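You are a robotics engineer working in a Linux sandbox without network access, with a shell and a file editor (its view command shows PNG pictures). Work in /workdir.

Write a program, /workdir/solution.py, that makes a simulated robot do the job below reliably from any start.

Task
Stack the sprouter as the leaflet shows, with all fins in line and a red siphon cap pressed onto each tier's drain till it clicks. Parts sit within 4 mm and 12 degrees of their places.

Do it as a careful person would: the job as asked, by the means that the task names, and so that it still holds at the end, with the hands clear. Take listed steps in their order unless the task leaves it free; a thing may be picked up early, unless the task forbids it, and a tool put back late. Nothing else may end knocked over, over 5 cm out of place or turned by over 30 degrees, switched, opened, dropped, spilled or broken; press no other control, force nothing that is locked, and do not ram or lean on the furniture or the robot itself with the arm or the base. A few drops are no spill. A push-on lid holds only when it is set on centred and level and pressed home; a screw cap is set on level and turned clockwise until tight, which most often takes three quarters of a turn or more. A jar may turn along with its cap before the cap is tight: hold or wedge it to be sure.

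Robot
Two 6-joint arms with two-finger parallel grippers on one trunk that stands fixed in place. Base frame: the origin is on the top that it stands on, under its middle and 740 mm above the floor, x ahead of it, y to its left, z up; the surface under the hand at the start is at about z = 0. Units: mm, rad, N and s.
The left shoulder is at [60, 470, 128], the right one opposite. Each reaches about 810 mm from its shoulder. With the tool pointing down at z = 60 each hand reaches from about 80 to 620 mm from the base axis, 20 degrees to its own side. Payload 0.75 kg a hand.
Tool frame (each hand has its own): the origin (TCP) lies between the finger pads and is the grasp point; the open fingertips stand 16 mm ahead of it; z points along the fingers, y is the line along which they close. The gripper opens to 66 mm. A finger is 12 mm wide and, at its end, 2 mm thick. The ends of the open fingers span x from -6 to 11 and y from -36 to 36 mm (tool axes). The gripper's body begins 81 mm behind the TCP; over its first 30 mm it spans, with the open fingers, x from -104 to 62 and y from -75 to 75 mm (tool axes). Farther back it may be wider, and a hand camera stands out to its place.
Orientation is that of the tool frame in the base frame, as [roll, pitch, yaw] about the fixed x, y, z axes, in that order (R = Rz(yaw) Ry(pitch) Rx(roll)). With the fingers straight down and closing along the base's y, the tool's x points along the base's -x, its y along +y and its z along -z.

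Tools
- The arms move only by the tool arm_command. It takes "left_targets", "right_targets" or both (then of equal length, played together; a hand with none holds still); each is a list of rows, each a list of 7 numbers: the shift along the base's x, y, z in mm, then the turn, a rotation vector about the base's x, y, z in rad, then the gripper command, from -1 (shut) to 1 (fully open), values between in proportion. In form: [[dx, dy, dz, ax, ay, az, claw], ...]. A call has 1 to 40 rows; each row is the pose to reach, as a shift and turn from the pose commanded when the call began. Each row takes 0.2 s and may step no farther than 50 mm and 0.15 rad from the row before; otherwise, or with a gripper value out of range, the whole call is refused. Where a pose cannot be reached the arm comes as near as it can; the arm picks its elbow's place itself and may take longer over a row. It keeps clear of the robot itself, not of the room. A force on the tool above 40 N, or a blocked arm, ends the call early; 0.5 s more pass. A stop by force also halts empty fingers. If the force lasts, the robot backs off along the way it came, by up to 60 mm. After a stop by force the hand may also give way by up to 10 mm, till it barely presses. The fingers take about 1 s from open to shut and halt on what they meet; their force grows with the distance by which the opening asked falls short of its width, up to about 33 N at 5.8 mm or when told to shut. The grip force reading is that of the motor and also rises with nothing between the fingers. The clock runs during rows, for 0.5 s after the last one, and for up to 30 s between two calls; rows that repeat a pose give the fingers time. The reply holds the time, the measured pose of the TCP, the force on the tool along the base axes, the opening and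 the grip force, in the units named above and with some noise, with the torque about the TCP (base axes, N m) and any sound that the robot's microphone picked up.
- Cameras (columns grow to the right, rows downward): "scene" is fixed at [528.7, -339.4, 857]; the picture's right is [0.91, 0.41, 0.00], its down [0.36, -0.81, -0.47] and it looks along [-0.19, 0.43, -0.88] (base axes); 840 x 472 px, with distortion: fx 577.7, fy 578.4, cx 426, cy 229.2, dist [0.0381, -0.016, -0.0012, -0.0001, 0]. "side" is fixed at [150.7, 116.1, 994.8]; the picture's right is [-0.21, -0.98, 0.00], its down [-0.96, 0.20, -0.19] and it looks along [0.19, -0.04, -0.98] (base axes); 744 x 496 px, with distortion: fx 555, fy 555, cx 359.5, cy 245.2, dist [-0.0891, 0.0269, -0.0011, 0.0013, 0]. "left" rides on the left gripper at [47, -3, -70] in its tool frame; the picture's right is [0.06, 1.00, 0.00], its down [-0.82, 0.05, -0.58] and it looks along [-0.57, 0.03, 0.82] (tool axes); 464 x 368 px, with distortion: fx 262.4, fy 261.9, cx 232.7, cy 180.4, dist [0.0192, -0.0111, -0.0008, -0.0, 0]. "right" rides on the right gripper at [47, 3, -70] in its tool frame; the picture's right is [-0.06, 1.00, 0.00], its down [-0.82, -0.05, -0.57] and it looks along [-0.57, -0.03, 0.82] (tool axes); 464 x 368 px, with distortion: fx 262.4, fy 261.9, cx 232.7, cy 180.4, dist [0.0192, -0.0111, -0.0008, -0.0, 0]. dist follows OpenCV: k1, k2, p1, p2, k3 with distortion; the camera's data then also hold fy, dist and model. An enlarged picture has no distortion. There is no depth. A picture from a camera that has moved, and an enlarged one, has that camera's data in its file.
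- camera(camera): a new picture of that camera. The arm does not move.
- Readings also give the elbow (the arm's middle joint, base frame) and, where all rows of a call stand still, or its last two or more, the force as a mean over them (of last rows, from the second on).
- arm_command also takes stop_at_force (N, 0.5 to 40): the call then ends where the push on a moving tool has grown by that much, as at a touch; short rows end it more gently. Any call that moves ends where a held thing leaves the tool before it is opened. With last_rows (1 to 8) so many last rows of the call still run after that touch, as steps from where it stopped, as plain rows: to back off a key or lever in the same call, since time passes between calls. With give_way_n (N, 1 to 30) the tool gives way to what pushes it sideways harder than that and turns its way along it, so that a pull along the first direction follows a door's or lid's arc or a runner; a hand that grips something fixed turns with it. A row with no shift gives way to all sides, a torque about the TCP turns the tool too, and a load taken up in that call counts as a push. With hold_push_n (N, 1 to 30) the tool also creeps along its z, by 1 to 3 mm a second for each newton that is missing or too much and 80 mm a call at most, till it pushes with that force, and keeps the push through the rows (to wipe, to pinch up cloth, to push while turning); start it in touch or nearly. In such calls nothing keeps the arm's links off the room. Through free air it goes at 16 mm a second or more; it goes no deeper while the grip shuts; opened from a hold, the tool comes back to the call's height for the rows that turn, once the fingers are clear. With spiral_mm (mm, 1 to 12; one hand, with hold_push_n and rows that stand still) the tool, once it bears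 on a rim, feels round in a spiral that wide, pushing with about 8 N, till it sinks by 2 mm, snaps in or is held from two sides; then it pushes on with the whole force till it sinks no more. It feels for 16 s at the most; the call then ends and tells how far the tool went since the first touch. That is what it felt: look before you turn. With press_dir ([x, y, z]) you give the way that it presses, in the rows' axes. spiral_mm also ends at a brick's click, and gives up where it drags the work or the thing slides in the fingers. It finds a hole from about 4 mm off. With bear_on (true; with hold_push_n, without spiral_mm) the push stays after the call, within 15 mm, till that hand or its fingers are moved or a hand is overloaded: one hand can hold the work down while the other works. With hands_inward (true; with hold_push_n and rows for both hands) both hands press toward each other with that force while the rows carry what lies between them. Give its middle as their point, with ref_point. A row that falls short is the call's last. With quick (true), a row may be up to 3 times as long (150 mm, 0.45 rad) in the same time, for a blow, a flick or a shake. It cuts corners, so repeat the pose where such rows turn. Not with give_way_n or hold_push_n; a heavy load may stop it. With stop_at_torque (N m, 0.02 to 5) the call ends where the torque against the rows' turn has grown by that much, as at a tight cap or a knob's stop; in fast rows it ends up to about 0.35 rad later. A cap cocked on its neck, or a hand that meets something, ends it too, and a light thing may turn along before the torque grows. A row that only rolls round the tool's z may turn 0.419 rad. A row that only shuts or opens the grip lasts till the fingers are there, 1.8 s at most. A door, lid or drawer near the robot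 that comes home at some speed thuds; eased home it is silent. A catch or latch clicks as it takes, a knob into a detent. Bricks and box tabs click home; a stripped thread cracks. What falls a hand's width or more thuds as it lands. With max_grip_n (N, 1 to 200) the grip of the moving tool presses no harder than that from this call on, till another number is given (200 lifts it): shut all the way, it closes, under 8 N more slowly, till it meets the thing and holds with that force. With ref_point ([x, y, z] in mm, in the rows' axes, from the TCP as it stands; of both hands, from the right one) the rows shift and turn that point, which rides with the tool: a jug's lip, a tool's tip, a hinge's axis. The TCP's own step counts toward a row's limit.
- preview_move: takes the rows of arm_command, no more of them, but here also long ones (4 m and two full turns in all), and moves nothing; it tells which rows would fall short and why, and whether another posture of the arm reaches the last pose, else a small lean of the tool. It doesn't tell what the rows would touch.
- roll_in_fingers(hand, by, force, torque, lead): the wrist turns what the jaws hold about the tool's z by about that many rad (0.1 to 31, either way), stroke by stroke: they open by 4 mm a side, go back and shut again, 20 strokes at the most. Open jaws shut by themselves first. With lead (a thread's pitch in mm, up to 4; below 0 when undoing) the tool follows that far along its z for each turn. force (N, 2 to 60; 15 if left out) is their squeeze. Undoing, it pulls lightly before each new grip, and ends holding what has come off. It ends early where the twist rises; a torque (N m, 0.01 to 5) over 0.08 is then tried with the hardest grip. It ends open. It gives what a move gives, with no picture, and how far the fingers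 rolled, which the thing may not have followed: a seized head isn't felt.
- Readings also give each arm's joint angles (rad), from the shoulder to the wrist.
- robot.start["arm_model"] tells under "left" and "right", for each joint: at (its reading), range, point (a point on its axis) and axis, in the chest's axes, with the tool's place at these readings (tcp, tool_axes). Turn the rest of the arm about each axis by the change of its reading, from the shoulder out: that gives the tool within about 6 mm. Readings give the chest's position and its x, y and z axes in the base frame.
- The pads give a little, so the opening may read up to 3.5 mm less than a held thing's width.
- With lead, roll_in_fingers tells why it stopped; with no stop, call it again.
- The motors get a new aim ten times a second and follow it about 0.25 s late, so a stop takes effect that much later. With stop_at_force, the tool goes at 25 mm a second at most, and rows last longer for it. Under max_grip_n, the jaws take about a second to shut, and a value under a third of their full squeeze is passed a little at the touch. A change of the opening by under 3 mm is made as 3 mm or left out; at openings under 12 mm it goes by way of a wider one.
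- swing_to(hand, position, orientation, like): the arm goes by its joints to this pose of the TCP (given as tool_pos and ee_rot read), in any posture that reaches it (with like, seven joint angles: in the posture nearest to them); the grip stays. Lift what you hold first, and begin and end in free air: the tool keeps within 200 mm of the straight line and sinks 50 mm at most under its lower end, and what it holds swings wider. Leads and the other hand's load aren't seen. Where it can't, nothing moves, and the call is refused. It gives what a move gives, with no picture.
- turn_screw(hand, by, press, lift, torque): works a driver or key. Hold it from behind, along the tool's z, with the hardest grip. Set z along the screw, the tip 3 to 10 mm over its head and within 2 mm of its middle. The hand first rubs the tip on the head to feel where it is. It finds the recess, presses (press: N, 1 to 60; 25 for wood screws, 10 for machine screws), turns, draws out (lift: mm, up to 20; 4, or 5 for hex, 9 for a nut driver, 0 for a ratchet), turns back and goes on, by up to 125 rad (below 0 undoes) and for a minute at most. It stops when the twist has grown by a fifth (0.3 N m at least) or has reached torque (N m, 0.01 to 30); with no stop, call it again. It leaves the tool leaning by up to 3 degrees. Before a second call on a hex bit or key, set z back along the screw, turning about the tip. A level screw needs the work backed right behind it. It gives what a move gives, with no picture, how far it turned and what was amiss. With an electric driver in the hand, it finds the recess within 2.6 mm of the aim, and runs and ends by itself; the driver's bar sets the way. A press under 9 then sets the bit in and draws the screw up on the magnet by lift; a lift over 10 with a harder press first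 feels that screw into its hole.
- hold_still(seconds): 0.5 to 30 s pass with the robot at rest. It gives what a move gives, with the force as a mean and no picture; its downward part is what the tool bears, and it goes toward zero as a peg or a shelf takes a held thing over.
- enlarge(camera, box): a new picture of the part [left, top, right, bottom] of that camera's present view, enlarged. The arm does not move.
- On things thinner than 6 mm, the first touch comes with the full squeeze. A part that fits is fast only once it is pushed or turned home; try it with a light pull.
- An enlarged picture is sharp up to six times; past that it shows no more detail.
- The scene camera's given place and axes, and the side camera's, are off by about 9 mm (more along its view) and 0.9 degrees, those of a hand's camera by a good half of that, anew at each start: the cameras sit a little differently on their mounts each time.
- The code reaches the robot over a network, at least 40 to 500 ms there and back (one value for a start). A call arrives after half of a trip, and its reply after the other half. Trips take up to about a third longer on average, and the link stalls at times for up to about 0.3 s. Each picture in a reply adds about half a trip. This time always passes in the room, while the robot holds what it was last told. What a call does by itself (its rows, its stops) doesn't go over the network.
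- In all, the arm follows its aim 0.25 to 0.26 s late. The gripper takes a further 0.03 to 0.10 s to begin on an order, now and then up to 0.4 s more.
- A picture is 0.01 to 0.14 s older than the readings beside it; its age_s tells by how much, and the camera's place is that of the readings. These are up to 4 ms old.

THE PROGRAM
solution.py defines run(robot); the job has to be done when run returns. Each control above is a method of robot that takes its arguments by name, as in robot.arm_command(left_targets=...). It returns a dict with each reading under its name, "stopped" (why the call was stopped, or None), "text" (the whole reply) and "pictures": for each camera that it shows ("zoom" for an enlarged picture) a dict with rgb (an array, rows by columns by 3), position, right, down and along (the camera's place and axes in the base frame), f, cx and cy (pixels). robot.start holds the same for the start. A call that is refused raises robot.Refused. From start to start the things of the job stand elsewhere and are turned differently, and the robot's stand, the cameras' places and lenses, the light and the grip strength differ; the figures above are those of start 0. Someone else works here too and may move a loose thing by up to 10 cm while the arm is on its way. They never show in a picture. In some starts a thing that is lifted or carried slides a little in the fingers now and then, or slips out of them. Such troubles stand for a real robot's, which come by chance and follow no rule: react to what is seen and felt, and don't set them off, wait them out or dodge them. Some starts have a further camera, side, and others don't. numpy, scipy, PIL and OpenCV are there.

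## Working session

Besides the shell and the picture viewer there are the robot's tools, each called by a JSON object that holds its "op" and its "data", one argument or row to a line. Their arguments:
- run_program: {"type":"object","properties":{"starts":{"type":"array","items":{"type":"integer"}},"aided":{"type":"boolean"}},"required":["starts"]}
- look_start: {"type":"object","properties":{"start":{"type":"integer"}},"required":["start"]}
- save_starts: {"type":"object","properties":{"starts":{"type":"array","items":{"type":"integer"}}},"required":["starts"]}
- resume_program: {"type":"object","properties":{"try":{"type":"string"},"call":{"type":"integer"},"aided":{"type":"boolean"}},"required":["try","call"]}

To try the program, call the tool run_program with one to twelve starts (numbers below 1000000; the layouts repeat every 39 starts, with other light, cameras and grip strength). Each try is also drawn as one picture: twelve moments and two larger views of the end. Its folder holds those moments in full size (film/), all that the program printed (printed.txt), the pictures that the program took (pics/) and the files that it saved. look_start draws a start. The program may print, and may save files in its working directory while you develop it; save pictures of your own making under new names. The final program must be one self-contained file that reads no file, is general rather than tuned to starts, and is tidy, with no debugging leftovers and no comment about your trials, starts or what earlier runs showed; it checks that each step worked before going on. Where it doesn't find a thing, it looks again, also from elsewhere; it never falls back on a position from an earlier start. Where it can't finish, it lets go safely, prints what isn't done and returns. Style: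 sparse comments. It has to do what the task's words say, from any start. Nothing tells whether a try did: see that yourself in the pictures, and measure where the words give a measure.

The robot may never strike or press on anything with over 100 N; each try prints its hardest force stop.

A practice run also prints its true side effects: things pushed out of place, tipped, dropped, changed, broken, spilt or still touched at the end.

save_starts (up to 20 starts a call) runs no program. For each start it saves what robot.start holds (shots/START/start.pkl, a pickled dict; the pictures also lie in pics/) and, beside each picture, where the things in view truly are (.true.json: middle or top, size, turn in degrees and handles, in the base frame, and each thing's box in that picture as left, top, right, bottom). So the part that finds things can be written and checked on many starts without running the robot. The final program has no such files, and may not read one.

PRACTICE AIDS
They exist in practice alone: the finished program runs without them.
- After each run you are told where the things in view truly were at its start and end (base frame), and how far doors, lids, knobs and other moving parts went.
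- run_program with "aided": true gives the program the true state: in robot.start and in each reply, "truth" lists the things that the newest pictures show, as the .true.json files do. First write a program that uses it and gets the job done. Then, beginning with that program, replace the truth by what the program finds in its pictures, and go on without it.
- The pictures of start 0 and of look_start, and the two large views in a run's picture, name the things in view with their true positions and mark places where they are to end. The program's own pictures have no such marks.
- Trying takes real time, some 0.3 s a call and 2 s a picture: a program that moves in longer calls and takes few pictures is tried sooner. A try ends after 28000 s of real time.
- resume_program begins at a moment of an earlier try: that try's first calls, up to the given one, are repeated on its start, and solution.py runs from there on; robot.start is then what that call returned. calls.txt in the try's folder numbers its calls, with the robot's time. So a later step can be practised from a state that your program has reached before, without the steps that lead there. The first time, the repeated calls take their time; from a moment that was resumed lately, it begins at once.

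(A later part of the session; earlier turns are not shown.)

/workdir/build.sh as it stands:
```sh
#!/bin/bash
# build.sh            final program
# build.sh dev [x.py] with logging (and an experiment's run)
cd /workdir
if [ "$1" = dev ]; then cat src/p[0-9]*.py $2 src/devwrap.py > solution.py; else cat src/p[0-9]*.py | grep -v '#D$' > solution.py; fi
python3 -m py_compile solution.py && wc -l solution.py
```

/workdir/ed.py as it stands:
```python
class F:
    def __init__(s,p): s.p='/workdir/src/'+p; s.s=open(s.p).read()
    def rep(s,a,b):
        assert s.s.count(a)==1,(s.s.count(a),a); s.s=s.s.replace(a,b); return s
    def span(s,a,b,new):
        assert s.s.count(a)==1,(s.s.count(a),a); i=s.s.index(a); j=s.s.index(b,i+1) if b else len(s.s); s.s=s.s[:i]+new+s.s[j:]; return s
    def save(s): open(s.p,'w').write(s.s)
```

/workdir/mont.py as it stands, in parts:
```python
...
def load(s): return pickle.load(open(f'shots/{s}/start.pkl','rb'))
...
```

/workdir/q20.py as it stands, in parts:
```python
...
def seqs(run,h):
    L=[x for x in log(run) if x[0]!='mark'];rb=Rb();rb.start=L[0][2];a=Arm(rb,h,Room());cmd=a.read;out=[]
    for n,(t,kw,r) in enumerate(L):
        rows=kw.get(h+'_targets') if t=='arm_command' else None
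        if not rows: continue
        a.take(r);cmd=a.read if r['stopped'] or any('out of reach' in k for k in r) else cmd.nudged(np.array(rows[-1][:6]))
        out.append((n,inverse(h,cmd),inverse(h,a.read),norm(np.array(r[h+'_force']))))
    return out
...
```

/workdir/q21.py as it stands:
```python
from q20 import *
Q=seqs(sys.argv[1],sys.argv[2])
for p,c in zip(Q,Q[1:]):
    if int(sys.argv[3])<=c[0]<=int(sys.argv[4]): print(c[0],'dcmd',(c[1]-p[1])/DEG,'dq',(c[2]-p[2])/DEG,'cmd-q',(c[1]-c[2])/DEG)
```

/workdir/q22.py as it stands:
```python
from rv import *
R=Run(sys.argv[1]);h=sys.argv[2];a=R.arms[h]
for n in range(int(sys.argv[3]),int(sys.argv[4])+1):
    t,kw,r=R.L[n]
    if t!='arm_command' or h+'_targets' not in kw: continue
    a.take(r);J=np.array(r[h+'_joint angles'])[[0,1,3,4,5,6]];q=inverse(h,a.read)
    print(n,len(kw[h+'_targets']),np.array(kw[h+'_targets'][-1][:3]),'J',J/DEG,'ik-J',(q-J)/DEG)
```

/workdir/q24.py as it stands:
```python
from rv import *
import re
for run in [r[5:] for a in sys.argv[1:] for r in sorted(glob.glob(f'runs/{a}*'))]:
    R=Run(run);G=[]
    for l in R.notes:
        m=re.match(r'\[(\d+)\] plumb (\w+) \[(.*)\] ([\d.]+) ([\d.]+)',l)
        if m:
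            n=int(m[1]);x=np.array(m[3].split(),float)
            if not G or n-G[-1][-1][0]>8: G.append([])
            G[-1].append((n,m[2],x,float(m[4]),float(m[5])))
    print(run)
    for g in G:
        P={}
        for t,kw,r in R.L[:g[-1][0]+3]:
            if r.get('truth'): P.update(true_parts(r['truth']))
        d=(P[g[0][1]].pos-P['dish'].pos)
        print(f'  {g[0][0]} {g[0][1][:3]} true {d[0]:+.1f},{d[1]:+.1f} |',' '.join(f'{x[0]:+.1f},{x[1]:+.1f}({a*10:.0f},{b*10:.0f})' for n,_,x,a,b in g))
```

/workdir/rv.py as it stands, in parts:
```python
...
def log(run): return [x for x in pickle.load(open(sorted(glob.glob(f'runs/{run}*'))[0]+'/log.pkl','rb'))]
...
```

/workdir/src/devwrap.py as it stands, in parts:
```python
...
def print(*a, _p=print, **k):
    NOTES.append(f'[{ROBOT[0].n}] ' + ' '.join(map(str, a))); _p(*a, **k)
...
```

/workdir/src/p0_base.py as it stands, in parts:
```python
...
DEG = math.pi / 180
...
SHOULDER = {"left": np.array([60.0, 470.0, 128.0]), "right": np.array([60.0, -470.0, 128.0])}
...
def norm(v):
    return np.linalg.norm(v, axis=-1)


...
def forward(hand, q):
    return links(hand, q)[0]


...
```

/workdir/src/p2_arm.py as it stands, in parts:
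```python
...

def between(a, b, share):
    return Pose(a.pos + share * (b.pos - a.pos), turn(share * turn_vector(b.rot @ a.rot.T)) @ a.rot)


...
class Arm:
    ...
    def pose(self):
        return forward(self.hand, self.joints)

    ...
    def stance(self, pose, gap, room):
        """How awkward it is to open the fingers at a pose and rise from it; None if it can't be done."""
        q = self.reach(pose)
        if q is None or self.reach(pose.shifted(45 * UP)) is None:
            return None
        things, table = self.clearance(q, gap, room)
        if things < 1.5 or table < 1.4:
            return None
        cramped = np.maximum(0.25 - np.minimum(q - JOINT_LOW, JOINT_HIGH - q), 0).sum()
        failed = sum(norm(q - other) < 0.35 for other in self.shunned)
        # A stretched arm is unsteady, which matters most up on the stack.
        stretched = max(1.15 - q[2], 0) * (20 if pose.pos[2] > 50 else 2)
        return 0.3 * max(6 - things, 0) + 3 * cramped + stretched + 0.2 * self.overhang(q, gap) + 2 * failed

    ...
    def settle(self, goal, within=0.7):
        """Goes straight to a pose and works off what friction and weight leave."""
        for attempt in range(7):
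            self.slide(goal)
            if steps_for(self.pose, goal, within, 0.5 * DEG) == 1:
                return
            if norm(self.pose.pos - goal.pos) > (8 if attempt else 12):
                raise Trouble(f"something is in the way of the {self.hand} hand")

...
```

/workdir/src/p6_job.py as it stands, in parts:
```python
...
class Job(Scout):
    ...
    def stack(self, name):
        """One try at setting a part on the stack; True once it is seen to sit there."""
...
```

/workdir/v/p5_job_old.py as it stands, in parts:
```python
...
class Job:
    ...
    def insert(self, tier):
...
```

{"op": "run_program", "data": {
  "starts": [17,6,7,9,13,16],
  "aided": true
}}

```text
start 17: the program ran to its end; ended at 1073 s after 757 calls; force stops 0; side effects: none; picture: runs/021_start17/film.png
truly, at the start (base frame, mm): drip dish middle [254.0, 52.0, 20.0], turned -85.0 degrees; wheat tier middle [296.0, -146.0, 21.0], turned -73.0 degrees; lentil tier middle [443.0, 146.0, 21.0], turned -30.0 degrees; radish tier middle [196.0, 232.0, 21.0], turned 154.0 degrees; sprouter lid middle [480.0, -62.0, 17.0], turned -80.0 degrees; siphon cap middle [422.0, -188.0, 9.0], turned -118.0 degrees; siphon cap middle [559.0, -203.0, 9.0], turned -59.0 degrees; siphon cap middle [439.0, 323.0, 9.0], turned -94.0 degrees; pineapple cube middle [319.0, -305.0, 25.0], turned -89.0 degrees; carrot stub middle [382.0, -304.0, 19.0], turned -89.0 degrees; apple wedge middle [253.0, -302.0, 18.0], turned -68.0 degrees; cucumber round middle [445.0, -302.0, 24.0], turned -69.0 degrees; pineapple cube middle [318.0, -376.0, 25.0], turned -66.0 degrees; carrot stub middle [381.0, -375.0, 19.0], turned -111.0 degrees; apple wedge middle [253.0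, -376.0, 18.0], turned -108.0 degrees; shallow foil pan middle [382.0, -375.0, 11.0], turned -90.0 degrees
truly, at the end (base frame, mm): drip dish middle [254.0, 51.0, 20.0], turned -85.0 degrees; wheat tier middle [254.0, 51.0, 54.0], turned -85.0 degrees; lentil tier middle [259.0, 49.0, 89.0], turned 35.0 degrees; radish tier middle [260.0, 56.0, 124.0], turned 154.0 degrees; sprouter lid middle [265.0, 52.0, 155.0], turned -40.0 degrees; siphon cap middle [247.0, 78.0, 88.0], turned -94.0 degrees; siphon cap middle [252.0, 25.0, 123.0], turned -76.0 degrees; siphon cap middle [296.0, 54.0, 53.0], turned -91.0 degrees; apple wedge middle [256.0, -447.0, 18.0], turned -109.0 degrees; pineapple cube middle [316.0, -445.0, 25.0], turned -105.0 degrees; apple wedge middle [253.0, -376.0, 18.0], turned -108.0 degrees; pineapple cube middle [318.0, -376.0, 25.0], turned -66.0 degrees; carrot stub middle [382.0, -445.0, 19.0], turned -70.0 degrees; carrot stub middle [381.0, -375.0, 19.0], turned -111.0 degrees; pineapple cube middle [319.0, -305.0, 25.0], turned -89.0 degrees; apple wedge middle [253.0, -302.0, 18.0], turned -68.0 degrees
Trying again: the green has moved.
The sprouter is stacked and all three caps are on.
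calls 757

start 6: the program ran to its end; ended at 1051 s after 710 calls; force stops 0; side effects: none; picture: runs/021_start6/film.png
truly, at the start (base frame, mm): drip dish middle [295.0, 124.0, 20.0], turned -93.0 degrees; wheat tier middle [278.0, -54.0, 21.0], turned -97.0 degrees; lentil tier middle [475.0, 194.0, 21.0], turned -40.0 degrees; radish tier middle [200.0, 337.0, 21.0], turned -114.0 degrees; sprouter lid middle [474.0, -3.0, 17.0], turned -107.0 degrees; siphon cap middle [459.0, -121.0, 9.0], turned -34.0 degrees; siphon cap middle [532.0, -138.0, 9.0], turned 62.0 degrees; siphon cap middle [425.0, 374.0, 9.0], turned -170.0 degrees; pineapple cube middle [319.0, -255.0, 25.0], turned -89.0 degrees; carrot stub middle [382.0, -254.0, 19.0], turned -89.0 degrees; cucumber round middle [445.0, -252.0, 24.0], turned -69.0 degrees; apple wedge middle [253.0, -252.0, 18.0], turned -68.0 degrees; kale floret middle [510.0, -252.0, 23.0], turned -85.0 degrees; pineapple cube middle [318.0, -326.0, 25.0], turned -66.0 degrees; carrot stub middle [381.0, -325.0, 19.0], turned -111.0 degrees; shallow foil pan middle [382.0, -325.0, 11.0], turned -90.0 degrees
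truly, at the end (base frame, mm): drip dish middle [295.0, 124.0, 20.0], turned -93.0 degrees; wheat tier middle [295.0, 124.0, 54.0], turned -94.0 degrees; lentil tier middle [300.0, 120.0, 89.0], turned 26.0 degrees; radish tier middle [300.0, 127.0, 124.0], turned 147.0 degrees; sprouter lid middle [305.0, 124.0, 155.0], turned -139.0 degrees; siphon cap middle [293.0, 151.0, 88.0], turned 5.0 degrees; siphon cap middle [288.0, 97.0, 123.0], turned 19.0 degrees; siphon cap middle [337.0, 122.0, 53.0], turned 66.0 degrees; apple wedge middle [256.0, -397.0, 18.0], turned -109.0 degrees; pineapple cube middle [316.0, -395.0, 25.0], turned -105.0 degrees; apple wedge middle [253.0, -326.0, 18.0], turned -108.0 degrees; pineapple cube middle [318.0, -326.0, 25.0], turned -66.0 degrees; carrot stub middle [382.0, -395.0, 19.0], turned -70.0 degrees; week box middle [324.0, -650.0, 30.0], turned -90.0 degrees; carrot stub middle [381.0, -325.0, 19.0], turned -111.0 degrees; cucumber round middle [445.0, -397.0, 24.0], turned -70.0 degrees
Trying again: something is in the way of the left hand.
The sprouter is stacked and all three caps are on.
calls 710

start 7: the program ran to its end; ended at 1134 s after 752 calls; force stops 0; side effects: none; picture: runs/021_start7/film.png
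truly, at the start (base frame, mm): drip dish middle [273.0, 138.0, 20.0], turned -71.0 degrees; wheat tier middle [185.0, -91.0, 21.0], turned -66.0 degrees; lentil tier middle [475.0, 194.0, 21.0], turned -40.0 degrees; radish tier middle [288.0, 427.0, 21.0], turned 3.0 degrees; sprouter lid middle [480.0, 7.0, 17.0], turned -94.0 degrees; siphon cap middle [382.0, -102.0, 9.0], turned 132.0 degrees; siphon cap middle [429.0, -98.0, 9.0], turned 133.0 degrees; siphon cap middle [429.0, 390.0, 9.0], turned -172.0 degrees; pineapple cube middle [319.0, -255.0, 25.0], turned -89.0 degrees; carrot stub middle [381.0, -254.0, 19.0], turned -89.0 degrees; cucumber round middle [445.0, -252.0, 24.0], turned -69.0 degrees; apple wedge middle [253.0, -252.0, 18.0], turned -68.0 degrees; kale floret middle [510.0, -253.0, 23.0], turned -85.0 degrees; carrot stub middle [381.0, -325.0, 19.0], turned -111.0 degrees; pineapple cube middle [318.0, -326.0, 25.0], turned -66.0 degrees; shallow foil pan middle [382.0, -325.0, 11.0], turned -90.0 degrees
truly, at the end (base frame, mm): drip dish middle [273.0, 138.0, 20.0], turned -71.0 degrees; wheat tier middle [272.0, 138.0, 54.0], turned -72.0 degrees; lentil tier middle [278.0, 136.0, 89.0], turned 49.0 degrees; radish tier middle [276.0, 143.0, 124.0], turned 168.0 degrees; sprouter lid middle [283.0, 141.0, 155.0], turned -117.0 degrees; siphon cap middle [276.0, 111.0, 123.0], turned 7.0 degrees; siphon cap middle [259.0, 161.0, 88.0], turned -132.0 degrees; siphon cap middle [312.0, 151.0, 53.0], turned 15.0 degrees; apple wedge middle [255.0, -397.0, 18.0], turned -109.0 degrees; pineapple cube middle [316.0, -395.0, 25.0], turned -105.0 degrees; apple wedge middle [253.0, -326.0, 18.0], turned -108.0 degrees; pineapple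 cube middle [318.0, -326.0, 25.0], turned -66.0 degrees; carrot stub middle [382.0, -395.0, 19.0], turned -70.0 degrees; week box middle [324.0, -650.0, 30.0], turned -90.0 degrees; carrot stub middle [381.0, -325.0, 19.0], turned -111.0 degrees; cucumber round middle [445.0, -397.0, 24.0], turned -70.0 degrees
Trying again: the yellow has moved.
The sprouter is stacked and all three caps are on.
calls 752

start 9: the program ran to its end; ended at 956 s after 699 calls; force stops 0; side effects: none; picture: runs/021_start9/film.png
truly, at the start (base frame, mm): drip dish middle [279.0, 112.0, 20.0], turned -73.0 degrees; wheat tier middle [281.0, -84.0, 21.0], turned -62.0 degrees; lentil tier middle [475.0, 194.0, 21.0], turned -40.0 degrees; radish tier middle [302.0, 402.0, 21.0], turned 20.0 degrees; sprouter lid middle [477.0, -8.0, 17.0], turned -98.0 degrees; siphon cap middle [420.0, -146.0, 9.0], turned -96.0 degrees; siphon cap middle [471.0, -142.0, 9.0], turned 128.0 degrees; siphon cap middle [494.0, 346.0, 9.0], turned -9.0 degrees; pineapple cube middle [319.0, -255.0, 25.0], turned -89.0 degrees; carrot stub middle [381.0, -254.0, 19.0], turned -89.0 degrees; apple wedge middle [253.0, -252.0, 18.0], turned -68.0 degrees; cucumber round middle [445.0, -252.0, 24.0], turned -69.0 degrees; pineapple cube middle [318.0, -326.0, 25.0], turned -66.0 degrees; carrot stub middle [381.0, -325.0, 19.0], turned -111.0 degrees; kale floret middle [510.0, -253.0, 23.0], turned -85.0 degrees; shallow foil pan middle [382.0, -325.0, 11.0], turned -90.0 degrees
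truly, at the end (base frame, mm): drip dish middle [279.0, 112.0, 20.0], turned -73.0 degrees; wheat tier middle [279.0, 112.0, 54.0], turned -73.0 degrees; lentil tier middle [285.0, 111.0, 89.0], turned 46.0 degrees; radish tier middle [282.0, 117.0, 124.0], turned 166.0 degrees; sprouter lid middle [289.0, 117.0, 155.0], turned -118.0 degrees; siphon cap middle [281.0, 86.0, 123.0], turned 5.0 degrees; siphon cap middle [267.0, 137.0, 88.0], turned 47.0 degrees; siphon cap middle [319.0, 124.0, 53.0], turned -148.0 degrees; apple wedge middle [255.0, -397.0, 18.0], turned -109.0 degrees; pineapple cube middle [316.0, -395.0, 25.0], turned -105.0 degrees; apple wedge middle [253.0, -326.0, 18.0], turned -108.0 degrees; pineapple cube middle [318.0, -326.0, 25.0], turned -66.0 degrees; carrot stub middle [382.0, -395.0, 19.0], turned -70.0 degrees; week box middle [324.0, -650.0, 30.0], turned -90.0 degrees; carrot stub middle [381.0, -325.0, 19.0], turned -111.0 degrees; cucumber round middle [445.0, -397.0, 24.0], turned -70.0 degrees
The sprouter is stacked and all three caps are on.
calls 699

start 13: the program ran to its end; ended at 887 s after 698 calls; force stops 0; side effects: none; picture: runs/021_start13/film.png
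truly, at the start (base frame, mm): drip dish middle [273.0, 130.0, 20.0], turned -77.0 degrees; wheat tier middle [262.0, -46.0, 21.0], turned 105.0 degrees; lentil tier middle [475.0, 244.0, 21.0], turned -40.0 degrees; radish tier middle [211.0, 330.0, 21.0], turned 151.0 degrees; sprouter lid middle [454.0, 32.0, 17.0], turned -85.0 degrees; siphon cap middle [540.0, -92.0, 9.0], turned -58.0 degrees; siphon cap middle [486.0, -72.0, 9.0], turned 67.0 degrees; siphon cap middle [375.0, 406.0, 9.0], turned 71.0 degrees; pineapple cube middle [319.0, -205.0, 25.0], turned -89.0 degrees; apple wedge middle [253.0, -202.0, 18.0], turned -68.0 degrees; carrot stub middle [381.0, -204.0, 19.0], turned -89.0 degrees; cucumber round middle [445.0, -202.0, 24.0], turned -69.0 degrees; pineapple cube middle [318.0, -276.0, 25.0], turned -66.0 degrees; apple wedge middle [253.0, -276.0, 18.0], turned -108.0 degrees; carrot stub middle [381.0, -275.0, 19.0], turned -111.0 degrees; shallow foil pan middle [382.0, -275.0, 11.0], turned -90.0 degrees
truly, at the end (base frame, mm): drip dish middle [274.0, 131.0, 20.0], turned -76.0 degrees; wheat tier middle [274.0, 130.0, 54.0], turned -77.0 degrees; lentil tier middle [280.0, 129.0, 89.0], turned 44.0 degrees; radish tier middle [279.0, 136.0, 124.0], turned 163.0 degrees; sprouter lid middle [285.0, 133.0, 155.0], turned -77.0 degrees; siphon cap middle [276.0, 104.0, 123.0], turned 23.0 degrees; siphon cap middle [263.0, 156.0, 88.0], turned -44.0 degrees; siphon cap middle [315.0, 140.0, 53.0], turned -93.0 degrees; week box middle [324.0, -600.0, 30.0], turned -90.0 degrees; apple wedge middle [255.0, -347.0, 18.0], turned -109.0 degrees; pineapple cube middle [316.0, -345.0, 25.0], turned -105.0 degrees; carrot stub middle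 [382.0, -345.0, 19.0], turned -70.0 degrees; apple wedge middle [253.0, -276.0, 18.0], turned -108.0 degrees; pineapple cube middle [318.0, -276.0, 25.0], turned -66.0 degrees; cucumber round middle [445.0, -347.0, 24.0], turned -70.0 degrees; carrot stub middle [381.0, -275.0, 19.0], turned -111.0 degrees
The sprouter is stacked and all three caps are on.
calls 698

start 16: the program ran to its end; ended at 1272 s after 753 calls; force stops 0; side effects: none; picture: runs/021_start16/film.png
truly, at the start (base frame, mm): drip dish middle [282.0, 109.0, 20.0], turned -73.0 degrees; wheat tier middle [252.0, -88.0, 21.0], turned 81.0 degrees; lentil tier middle [475.0, 194.0, 21.0], turned -40.0 degrees; radish tier middle [251.0, 307.0, 21.0], turned -6.0 degrees; sprouter lid middle [475.0, 0.0, 17.0], turned -82.0 degrees; siphon cap middle [569.0, -144.0, 9.0], turned -152.0 degrees; siphon cap middle [447.0, -137.0, 9.0], turned -124.0 degrees; siphon cap middle [449.0, 402.0, 9.0], turned -77.0 degrees; pineapple cube middle [319.0, -255.0, 25.0], turned -89.0 degrees; carrot stub middle [382.0, -254.0, 19.0], turned -89.0 degrees; apple wedge middle [253.0, -252.0, 18.0], turned -68.0 degrees; cucumber round middle [445.0, -252.0, 24.0], turned -69.0 degrees; pineapple cube middle [318.0, -326.0, 25.0], turned -66.0 degrees; kale floret middle [510.0, -252.0, 23.0], turned -85.0 degrees; carrot stub middle [381.0, -325.0, 19.0], turned -111.0 degrees; shallow foil pan middle [382.0, -325.0, 11.0], turned -90.0 degrees
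truly, at the end (base frame, mm): drip dish middle [282.0, 110.0, 20.0], turned -73.0 degrees; wheat tier middle [282.0, 111.0, 54.0], turned -74.0 degrees; lentil tier middle [288.0, 109.0, 89.0], turned 48.0 degrees; radish tier middle [286.0, 114.0, 124.0], turned 166.0 degrees; sprouter lid middle [293.0, 113.0, 155.0], turned -74.0 degrees; siphon cap middle [285.0, 82.0, 123.0], turned 32.0 degrees; siphon cap middle [269.0, 135.0, 88.0], turned -31.0 degrees; apple wedge middle [256.0, -397.0, 18.0], turned -109.0 degrees; pineapple cube middle [316.0, -395.0, 25.0], turned -105.0 degrees; apple wedge middle [253.0, -326.0, 18.0], turned -108.0 degrees; pineapple cube middle [318.0, -326.0, 25.0], turned -66.0 degrees; carrot stub middle [382.0, -395.0, 19.0], turned -70.0 degrees; week box middle [324.0, -650.0, 30.0], turned -90.0 degrees; carrot stub middle [381.0, -325.0, 19.0], turned -111.0 degrees; cucumber round middle [445.0, -397.0, 24.0], turned -70.0 degrees; shallow foil pan middle [382.0, -325.0, 11.0], turned -90.0 degrees
Trying again: the green has moved.
The sprouter is stacked and all three caps are on.
calls 753
```

```bash
cd /workdir; python3 sm.py 021 | cut -c1-150; python3 q24.py 021 | awk '{printf "%s;",$0} END{print ""}' | sed 's/021_start/\n/g; s/([0-9]*,[0-9]*)//g; s/  */ /g' | cut -c1-330
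cat > q25.py <<'E'
import re,glob,sys,numpy as np
np.set_printoptions(precision=2,suppress=True)
for a in sys.argv[1:]:
    T=''.join(open(f).read() for f in glob.glob(f'runs/{a}*/notes.txt'))
    for w in ('gripped cap','gripped (?:green|yellow|teal)','gripped lid','lowered cap','lowered (?:green|yellow|teal|lid)'):
        E=np.array([m.split() for m in re.findall(w+r'[^\[\n]*\[([^\]]*)\]',T)],float)
        print(a,w[:14],len(E),'rms',np.sqrt((E[:,:3]**2).mean(0)),'max xy',np.hypot(E[:,0],E[:,1]).max().round(1))
E
python3 q25.py 020 021; grep -B6 'in the way' runs/021_start6/notes.txt | cut -c1-140
```

```text
021_start6 g(0.2,z0,-1°) y(0.6,z0,-1°) t(0.5,z0,-0°) l(1.1,z0,-1°) F24@203 snap 26,14,22 picks 13
      [360] moved lid [467.  86.   0.   0.   0.]
      [616] Trying again: something is in the way of the left hand.
021_start7 g(1.0,z0,-1°) y(1.3,z0,0°) t(1.0,z0,-1°) l(0.7,z0,-1°) F31@657 snap 30,22,34 picks 14
      [206] pushing 0.29 [ 0.1 -0.6  0.3  0.1  0.1 -0.1]
      [238] Trying again: the yellow has moved.
      [242] moved yellow [477.4 286.1  -0.  111.    0. ]
021_start9 g(0.0,z0,0°) y(0.5,z0,-1°) t(1.2,z0,-1°) l(1.9,z0,-0°) F24@220 snap 26,18,22 picks 14
021_start13 g(1.2,z0,-1°) y(0.1,z0,-0°) t(0.7,z0,-1°) l(0.7,z0,-1°) F21@226 snap 22,22,18 picks 13
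021_start16 g(0.8,z0,-1°) y(0.6,z0,1°) t(0.8,z0,-1°) l(0.5,z0,-1°) F29@652 snap 14,26,30 picks 15
      [64] Trying again: the green has moved.
      [70] moved green [323.9 -77.   -0.   -0.    0. ]
021_start17 g(0.0,z0,0°) y(1.0,z0,-0°) t(1.5,z0,-1°) l(0.1,z0,0°) F31@247 snap 30,30,30 picks 14
      [64] Trying again: the green has moved.
      [68] moved green [234.9 -96.3  -0.   -0.    0. ]

13; 237 gre true +0.0,-1.2 | +1.2,-0.3 +0.8,-0.2; 405 yel true -1.0,-0.1 | -0.1,+0.2 +0.0,+0.3; 605 tea true -0.5,-0.6 | +0.9,+0.6 +0.6,+0.8; 659 lid true +1.3,+1.3 | +2.1,+2.0 +2.3,+2.1; 689 lid true +0.3,-0.7 | +0.6,+0.3 +0.6,+0.3;
16; 278 gre true +1.1,+0.8 | +0.9,+0.7 +0.6,+0.7; 469 yel true +0.8,-0.4 | +0.1,-0.2 +0.3,-0.3; 663 tea true -1.2,+3.2 | -1.8,+2.8 -2.0,+3.1; 693 tea true -0.2,-0.8 | -0.1,-0.9 -0.6,-0.6; 744 lid true +0.5,-0.2 | -0.6,-0.5 -0.1,-0.4;
17; 258 gre true +0.0,+1.0 | -0.3,+1.0 -0.0,+1.3; 456 yel true +0.4,-1.2 | -0.9,-1.2 -0.4,-1.2; 669 tea true -2.2,+1.1 | -3.0,+0.4 -2.6,+0.6; 696 tea true +0.9,+1.2 | -0.8,+0.2 -0.4,+0.6; 748 lid true +0.0,+0.0 | -0.6,-0.5 +0.0,-0.6;
6; 214 gre true -0.0,+0.8 | +0.3,+1.2 +0.3,+1.4; 418 yel true -1.2,+1.5 | -1.2,+2.1 -0.9,+2.4; 445 yel true -0.1,-0.6 | +0.8,-0.5 +0.4,-0.5; 604 tea true -0.5,+0.0 | +0.1,+0.2 -0.1,+0.3; 701 lid true -1.0,+0.6 | -0.5,+0.4 -0.6,+0.3;
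7; 223 gre true -0.9,+0.8 | -0.5,+1.2 -0.4,+1.3; 441 yel true -1.1,+1.2 | -1.3,+1.6 -1.5,+1.5; 470 yel true -1.1,-1.7 | -0.7,-0.8 -0.7,-0.8; 668 tea true -2.0,+0.1 | -1.7,-0.0 -1.6,+0.2; 720 lid true -1.4,+1.4 | -1.5,+1.4 -1.7,+1.2; 744 lid true -0.4,-0.6 | -0.1,-0.2 -0.2,+0.1;
9; 231 gre true +0.0,-1.0 | +1.2,-0.8 +0.9,-0.6; 418 yel true -0.1,+0.5 | +0.3,+1.0 +0.4,+0.9; 606 tea true -1.2,+1.2 | -1.0,+1.8 -1.1,+1.8; 632 tea true -1.2,+0.2 | -0.3,+0.8 -0.6,+0.9; 690 lid true -0.5,+1.8 | -0.2,+1.8 -0.2,+1.7;
020 gripped cap 41 rms [0.72 0.76 1.1 ] max xy 2.1
020 gripped (?:gre 13 rms [0.76 0.87 0.73] max xy 1.7
020 gripped lid 5 rms [0.46 0.59 1.64] max xy 1.1
020 lowered cap 41 rms [0.84 0.97 0.79] max xy 2.6
020 lowered (?:gre 14 rms [0.68 0.46 0.53] max xy 1.7
021 gripped cap 51 rms [0.59 0.62 0.84] max xy 1.7
021 gripped (?:gre 23 rms [0.77 0.62 0.58] max xy 1.8
021 gripped lid 9 rms [0.59 0.89 0.95] max xy 1.7
021 lowered cap 51 rms [0.72 0.86 0.96] max xy 3.3
021 lowered (?:gre 25 rms [0.52 0.57 0.92] max xy 1.7
[601] inspect teal [304.3 127.  103.1 177.    0.4] 0.77 0.9
[604] plumb teal [  0.1   0.2 103. ] 0.7 1.0
[607] plumb teal [ -0.1   0.3 103. ] 0.8 1.0
[609]    spy teal [304.5 127.  103. ] true [300.0, 127.0, 124.0] 147.0 tilt 0 [103.0, 145.0] gap 65.9
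[612] inspect lid [467.   86.5  -0.7 -15.9   0.3] 0.93 1
[612] plan lid left 2.95 [ 468.6   89.4   32.7 -120.9  180. ] [430. 180.   0. -30.   0.]
[616] Trying again: something is in the way of the left hand.
```

```bash
cd /workdir && cat q5.py | head -12; python3 q21.py 021_start6 left 612 619 | cut -c1-170;  python3 q22.py 021_start6 left 612 619 | cut -c1-100; python3 q5.py 021_start6 left 612 619 | cut -c1-170; grep -A8 'in the way' runs/021_start6/notes.txt | cut -c1-140
```

```text
from rv import *
R=Run(sys.argv[1]);h=sys.argv[2]
for n in range(int(sys.argv[3]),int(sys.argv[4])+1):
    t,kw,r=R.L[n]
    if h+'_tool_pos' not in r: print(n,t);continue
    a=R.arms[h];a.take(r);rows=kw.get(h+'_targets')
    print(n,t,rows and len(rows),rows and np.array(rows[-1]),'t',r['t'],'\n     pos',a.pose.pos,'q',a.joints/DEG,'J',np.array(r[h+'_joint angles'])/DEG,'F',r[h+'_force'],r['stopped'],[k for k in r if 'reach' in k])
613 dcmd [  1.23  11.43  -3.31   0.75  -7.92 -77.86] dq [  0.21  12.07  -4.33   2.    -6.69 -78.09] cmd-q [ 0.69  0.32 -1.27 -1.06 -0.03  0.09]
614 dcmd [ 1.07 -2.73  9.31 -1.85 -8.65  1.13] dq [ 0.93 -1.19  8.82 -1.75 -8.8   0.46] cmd-q [ 0.83 -1.22 -0.78 -1.16  0.12  0.77]
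615 dcmd [ 0.13  0.77 -1.43  0.25  0.42  0.17] dq [ 0.19 -0.12 -1.08  0.07  0.57  0.31] cmd-q [ 0.77 -0.33 -1.13 -0.97 -0.03  0.63]
616 dcmd [-0.29  0.78  1.33 -0.02 -0.4  -0.5 ] dq [-0.04  0.12  2.36  0.14 -1.45 -0.31] cmd-q [ 0.52  0.33 -2.15 -1.13  1.02  0.44]
617 dcmd [0. 0. 0. 0. 0. 0.] dq [ 0.   -0.04  0.1   0.   -0.05 -0.  ] cmd-q [ 0.52  0.37 -2.25 -1.13  1.08  0.44]
618 dcmd [  0.     1.98 -15.94  -0.01  13.3   -0.04] dq [  0.08   1.14 -15.25  -0.07  13.4   -0.09] cmd-q [ 0.44  1.21 -2.94 -1.07  0.99  0.49]
619 dcmd [-3.66 -7.62 -1.63 -0.56 10.04 55.93] dq [-2.88 -5.26 -4.07 -1.5  10.29 56.33] cmd-q [-0.34 -1.16 -0.51 -0.13  0.74  0.1 ]
613 17 [ 39.93 -19.63 -90.95] J [ 44.98  48.01  37.59  -2.52  95.   102.39] ik-J [ -89.92   -0.3    
614 5 [  3.26   2.58 -21.92] J [ 44.    46.58  46.81  -0.69  86.   101.87] ik-J [ -88.02   -0.06    
615 2 [ 3.76 -0.56  0.02] J [ 43.77  46.58  45.61  -0.8   86.69 101.7 ] ik-J [ -87.6    -0.18    0.2
616 2 [ -5.     0.66 -14.72] J [ 43.77  46.58  48.01  -0.92  85.08 101.87] ik-J [ -87.63   -0.06    
617 2 [0. 0. 0.] J [ 43.77  46.58  48.01  -0.92  85.08 101.87] ik-J [ -87.63   -0.1     0.25    1.91
618 6 [ 1.78 -1.72 63.74] J [ 43.77  47.73  32.89  -0.92  98.38 101.99] ik-J [ -87.55   -0.11    0.1
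619 13 [-53.17   1.43  80.39] J [ 46.7   42.4   28.88   0.57 108.69  45.72] ik-J [-93.35  -0.04   0.
612 enlarge
613 arm_command 17 [ 39.93 -19.63 -90.95  -0.02  -0.01   1.38   0.21] t 915.0 
     pos [463.98  87.48 106.45] q [ -44.03   47.62   38.53    1.65   95.3  -102.72] J [ 44.98  48.01   0.    37.59  -2.52  95.   102.39] F [-12.3, 12.5, -2.7] None []
614 arm_command 5 [  3.26   2.58 -21.92  -0.05  -0.    -0.     0.21] t 916.8 
     pos [466.56  89.13  71.77] q [ -43.1    46.43   47.35   -0.1    86.5  -102.26] J [ 44.    46.58   0.    46.81  -0.69  86.   101.87] F [14.4, -13.0, 0.1] None []
615 arm_command 2 [ 3.76 -0.56  0.02  0.   -0.01 -0.    0.21] t 917.9 
     pos [469.58  89.14  78.63] q [ -42.91   46.3    46.26   -0.04   87.07 -101.95] J [ 43.77  46.58   0.    45.61  -0.8   86.69 101.7 ] F [-8.4, 6.9, -3.2] None []
616 arm_command 2 [ -5.     0.66 -14.72   0.02   0.02   0.     0.21] t 919.0 
     pos [466.68  92.05  65.18] q [ -42.94   46.42   48.62    0.11   85.63 -102.26] J [ 43.77  46.58   0.    48.01  -0.92  85.08 101.87] F [7.8, -5.9, 1.2] None []
617 arm_command 2 [0.   0.   0.   0.   0.   0.   0.21] t 920.3 
     pos [466.58  92.15  65.08] q [ -42.94   46.38   48.72    0.11   85.57 -102.26] J [ 43.77  46.58   0.    48.01  -0.92  85.08 101.87] F [6.9, -6.6, 2.0] None []
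618 arm_command 6 [ 1.78 -1.72 63.74 -0.01 -0.01  0.    0.21] t 922.3 
     pos [469.26  90.38 133.57] q [ -42.86   47.52   33.47    0.04   98.97 -102.35] J [ 43.77  47.73   0.    32.89  -0.92  98.38 101.99] F [-12.9, 12.2, -3.3] None []
619 arm_command 13 [-53.17   1.43  80.39   0.01  -0.01  -1.04   1.  ] t 925.7 
     pos [424.85  88.72 204.34] q [-45.74  42.26  29.4   -1.46 109.25 -46.02] J [ 46.7   42.4    0.    28.88   0.57 108.69  45.72] F [12.6, -13.0, 4.5] None []
[616] Trying again: something is in the way of the left hand.
[621] inspect lid [467.3  86.3  -0.6 -15.9   0.4] 0.9 1
[621] plan lid left 3.03 [470.5  86.3  32.7 179.1 180. ] [430. 180.   0. -30.   0.]
[624] confirm lid [ 0.1 -0.2 -0.6] 0.9
[631] gripped lid 22.5 [-0.3 -0.9 -1.4 -0.1  0.2 -0. ]
[634]    spy lid [467.2  85.4  62. ] true [468.0, 81.0, 79.0] -104.0 tilt 1 [61.0, 97.0] gap 22.4
[637]    spy lid [429.9 176.7  80.1] true [431.0, 173.0, 97.0] -118.0 tilt 1 [79.0, 115.0] gap 22.4
[646] lowered lid -0.17 [ 0.7 -0.6 -0.2 -0.3 -0.3  0. ]
[651] inspect lid [430.7 179.9  -1.  -27.8   0.3] 0.91 1
```

```bash
cd /workdir && cat > q26.py <<'E'
from q20 import *
D=[]
for run in [r[5:] for r in sorted(glob.glob('runs/019*')+glob.glob('runs/02[01]*'))]:
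    L=[x for x in log(run) if x[0]!='mark']
    for h in SHOULDER:
        Q=seqs(run,h)
        for p,c in zip(Q,Q[1:]):
            rows=np.array(L[c[0]][1][h+'_targets'])
            a,b=(forward(h,x) for x in (p[2],c[2]))
            D.append(np.r_[(c[1]-p[1])/DEG,(c[2]-p[2])/DEG,c[2]/DEG,len(rows),norm(rows[-1,:3]),max(c[3],p[3]),h=='left',(c[1]-c[2])/DEG,rows[-1,:6]])
np.save('/tmp/D.npy',D)
E
python3 q26.py; cat > q27.py <<'E'
import numpy as np
np.set_printoptions(precision=2,suppress=True,linewidth=170)
D=np.load('/tmp/D.npy');dc,dq,q,n,sh,F=D[:,:6],D[:,6:12],D[:,12:18],D[:,18],D[:,19],D[:,20];r=dq-dc
ok=(np.abs(dc).max(1)<3)&(F<22)
for lo,hi in ((30,60),(60,85),(85,170)):
    m=ok&(q[:,2]>lo)&(q[:,2]<=hi);mm=m[1:]&m[:-1]
    print(lo,hi,m.sum(),'sd',r[m].std(0),'lag1',np.array([np.corrcoef(r[1:,j][mm],r[:-1,j][mm])[0,1] for j in range(6)]),'pct|r5|',np.percentile(np.abs(r[m,4]),[50,90,99,100]))
    X=np.c_[dc[m],np.sign(dc[m,4])*(abs(dc[m,4])>.05),np.ones(m.sum())];b=np.linalg.lstsq(X,r[m,4],rcond=None)[0];print('   r5 ~ dc',b,(r[m,4]-X@b).std())
    X=np.c_[r[m][:,[0,1,2,3,5]],np.ones(m.sum())];b=np.linalg.lstsq(X,r[m,4],rcond=None)[0];print('   r5 ~ other r',b,(r[m,4]-X@b).std())
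i=np.argsort(-np.abs(r[:,4])*ok)[:10]
for k in i: print(int(n[k]),int(q[k,2]),'dc',dc[k,[1,2,4]],'r',r[k,[1,2,4]],'next r5',r[k+1,4].round(2),'prev',r[k-1,4].round(2),D[k,28:])
E
python3 q27.py
```

```text
30 60 589 sd [0.23 0.75 0.58 0.19 0.32 0.28] lag1 [ 0.04  0.02 -0.3  -0.04 -0.23 -0.03] pct|r5| [0.2  0.51 0.89 1.15]
   r5 ~ dc [ 0.04 -0.11 -0.05  0.08 -0.1  -0.02  0.06 -0.01] 0.30667933366847233
   r5 ~ other r [-0.04  0.03 -0.31  0.05  0.02  0.01] 0.25261249411761355
60 85 2321 sd [0.24 0.6  0.5  0.2  0.28 0.29] lag1 [-0.03 -0.07 -0.28 -0.06 -0.23 -0.09] pct|r5| [0.17 0.45 0.81 1.47]
   r5 ~ dc [-0.01 -0.02 -0.06  0.02 -0.08 -0.   -0.03 -0.03] 0.2773790018151256
   r5 ~ other r [-0.03  0.03 -0.22 -0.03  0.04 -0.  ] 0.25627877430059365
85 170 1925 sd [0.23 0.48 0.44 0.2  0.24 0.31] lag1 [-0.02 -0.12 -0.28 -0.09 -0.21 -0.07] pct|r5| [0.14 0.39 0.75 1.18]
   r5 ~ dc [-0.03 -0.02 -0.05  0.   -0.05 -0.03 -0.05 -0.04] 0.23683528037539558
   r5 ~ other r [ 0.03  0.05 -0.17  0.07  0.03 -0.01] 0.22840862430594638
2 81 dc [-0.47 -1.33  1.54] r [ 0.45  1.35 -1.47] next r5 0.15 prev 0.27 [ 1.48  0.43 10.5   0.   -0.01  0.01]
2 64 dc [-1.06 -0.79  1.56] r [ 1.03  0.87 -1.46] next r5 0.21 prev 0.27 [ 3.91  0.26 13.94  0.    0.    0.  ]
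2 75 dc [-0.19 -1.06  1.41] r [ 0.19  1.05 -1.41] next r5 -0.18 prev -0.23 [-0.2   0.25  7.    0.    0.   -0.01]
2 68 dc [-0.61 -1.    1.32] r [ 0.6   1.02 -1.32] next r5 0.02 prev 0.34 [ 0.46  0.02 10.5  -0.   -0.    0.  ]
2 104 dc [-0.39 -0.6   1.17] r [ 0.33  0.67 -1.18] next r5 0.12 prev 0.33 [-1.17 -0.16  5.52  0.    0.    0.  ]
2 67 dc [-0.31 -1.38  2.3 ] r [ 0.22  1.44 -1.18] next r5 0.4 prev 0.08 [ 3.4  -2.8   9.28 -0.01  0.01 -0.01]
4 47 dc [-0.1   1.99 -0.63] r [-0.    0.89 -1.15] next r5 -0.14 prev 0.69 [ -2.32  -2.13 -11.35  -0.02   0.02  -0.  ]
2 99 dc [-0.37 -0.68  1.11] r [ 0.34  0.68 -1.08] next r5 0.04 prev 0.2 [1.   0.59 5.85 0.   0.   0.  ]
2 48 dc [ 0.78  1.33 -0.4 ] r [-0.66  1.03 -1.05] next r5 -0.05 prev 0.15 [ -5.     0.66 -14.72   0.02   0.02   0.  ]
2 53 dc [-1.34 -1.8   1.  ] r [ 1.31 -0.73  1.04] next r5 -0.02 prev -0.85 [ 4.87 -4.07 22.31 -0.03 -0.03 -0.  ]
```

```bash
cd /workdir && cat > /tmp/e3.py <<'E'
import sys; sys.path.insert(0,'/workdir')
from ed import F
f=F('p2_arm.py')
f.rep('''        # A stretched arm is unsteady, which matters most up on the stack.
        stretched = max(1.15 - q[2], 0) * (20 if pose.pos[2] > 50 else 2)
        return 0.3 * max(6 - things, 0) + 3 * cramped + stretched + 0.2''','''        shaky = unsteadiness(q) * (20 if pose.pos[2] > 50 else 2)
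        return 0.3 * max(6 - things, 0) + 3 * cramped + shaky + 0.2''')
f.rep('''def between(a, b, share):
''','''def unsteadiness(q):
    """A stretched arm is unsteady, which matters most up on the stack."""
    return max(1.15 - q[2], 0)


def between(a, b, share):
''')
f.rep('> (8 if attempt else 12):','> (8 if attempt else 12) + 20 * unsteadiness(self.joints):')
f.save()
E
python3 /tmp/e3.py && ./build.sh dev
```

```text
1872 solution.py
```

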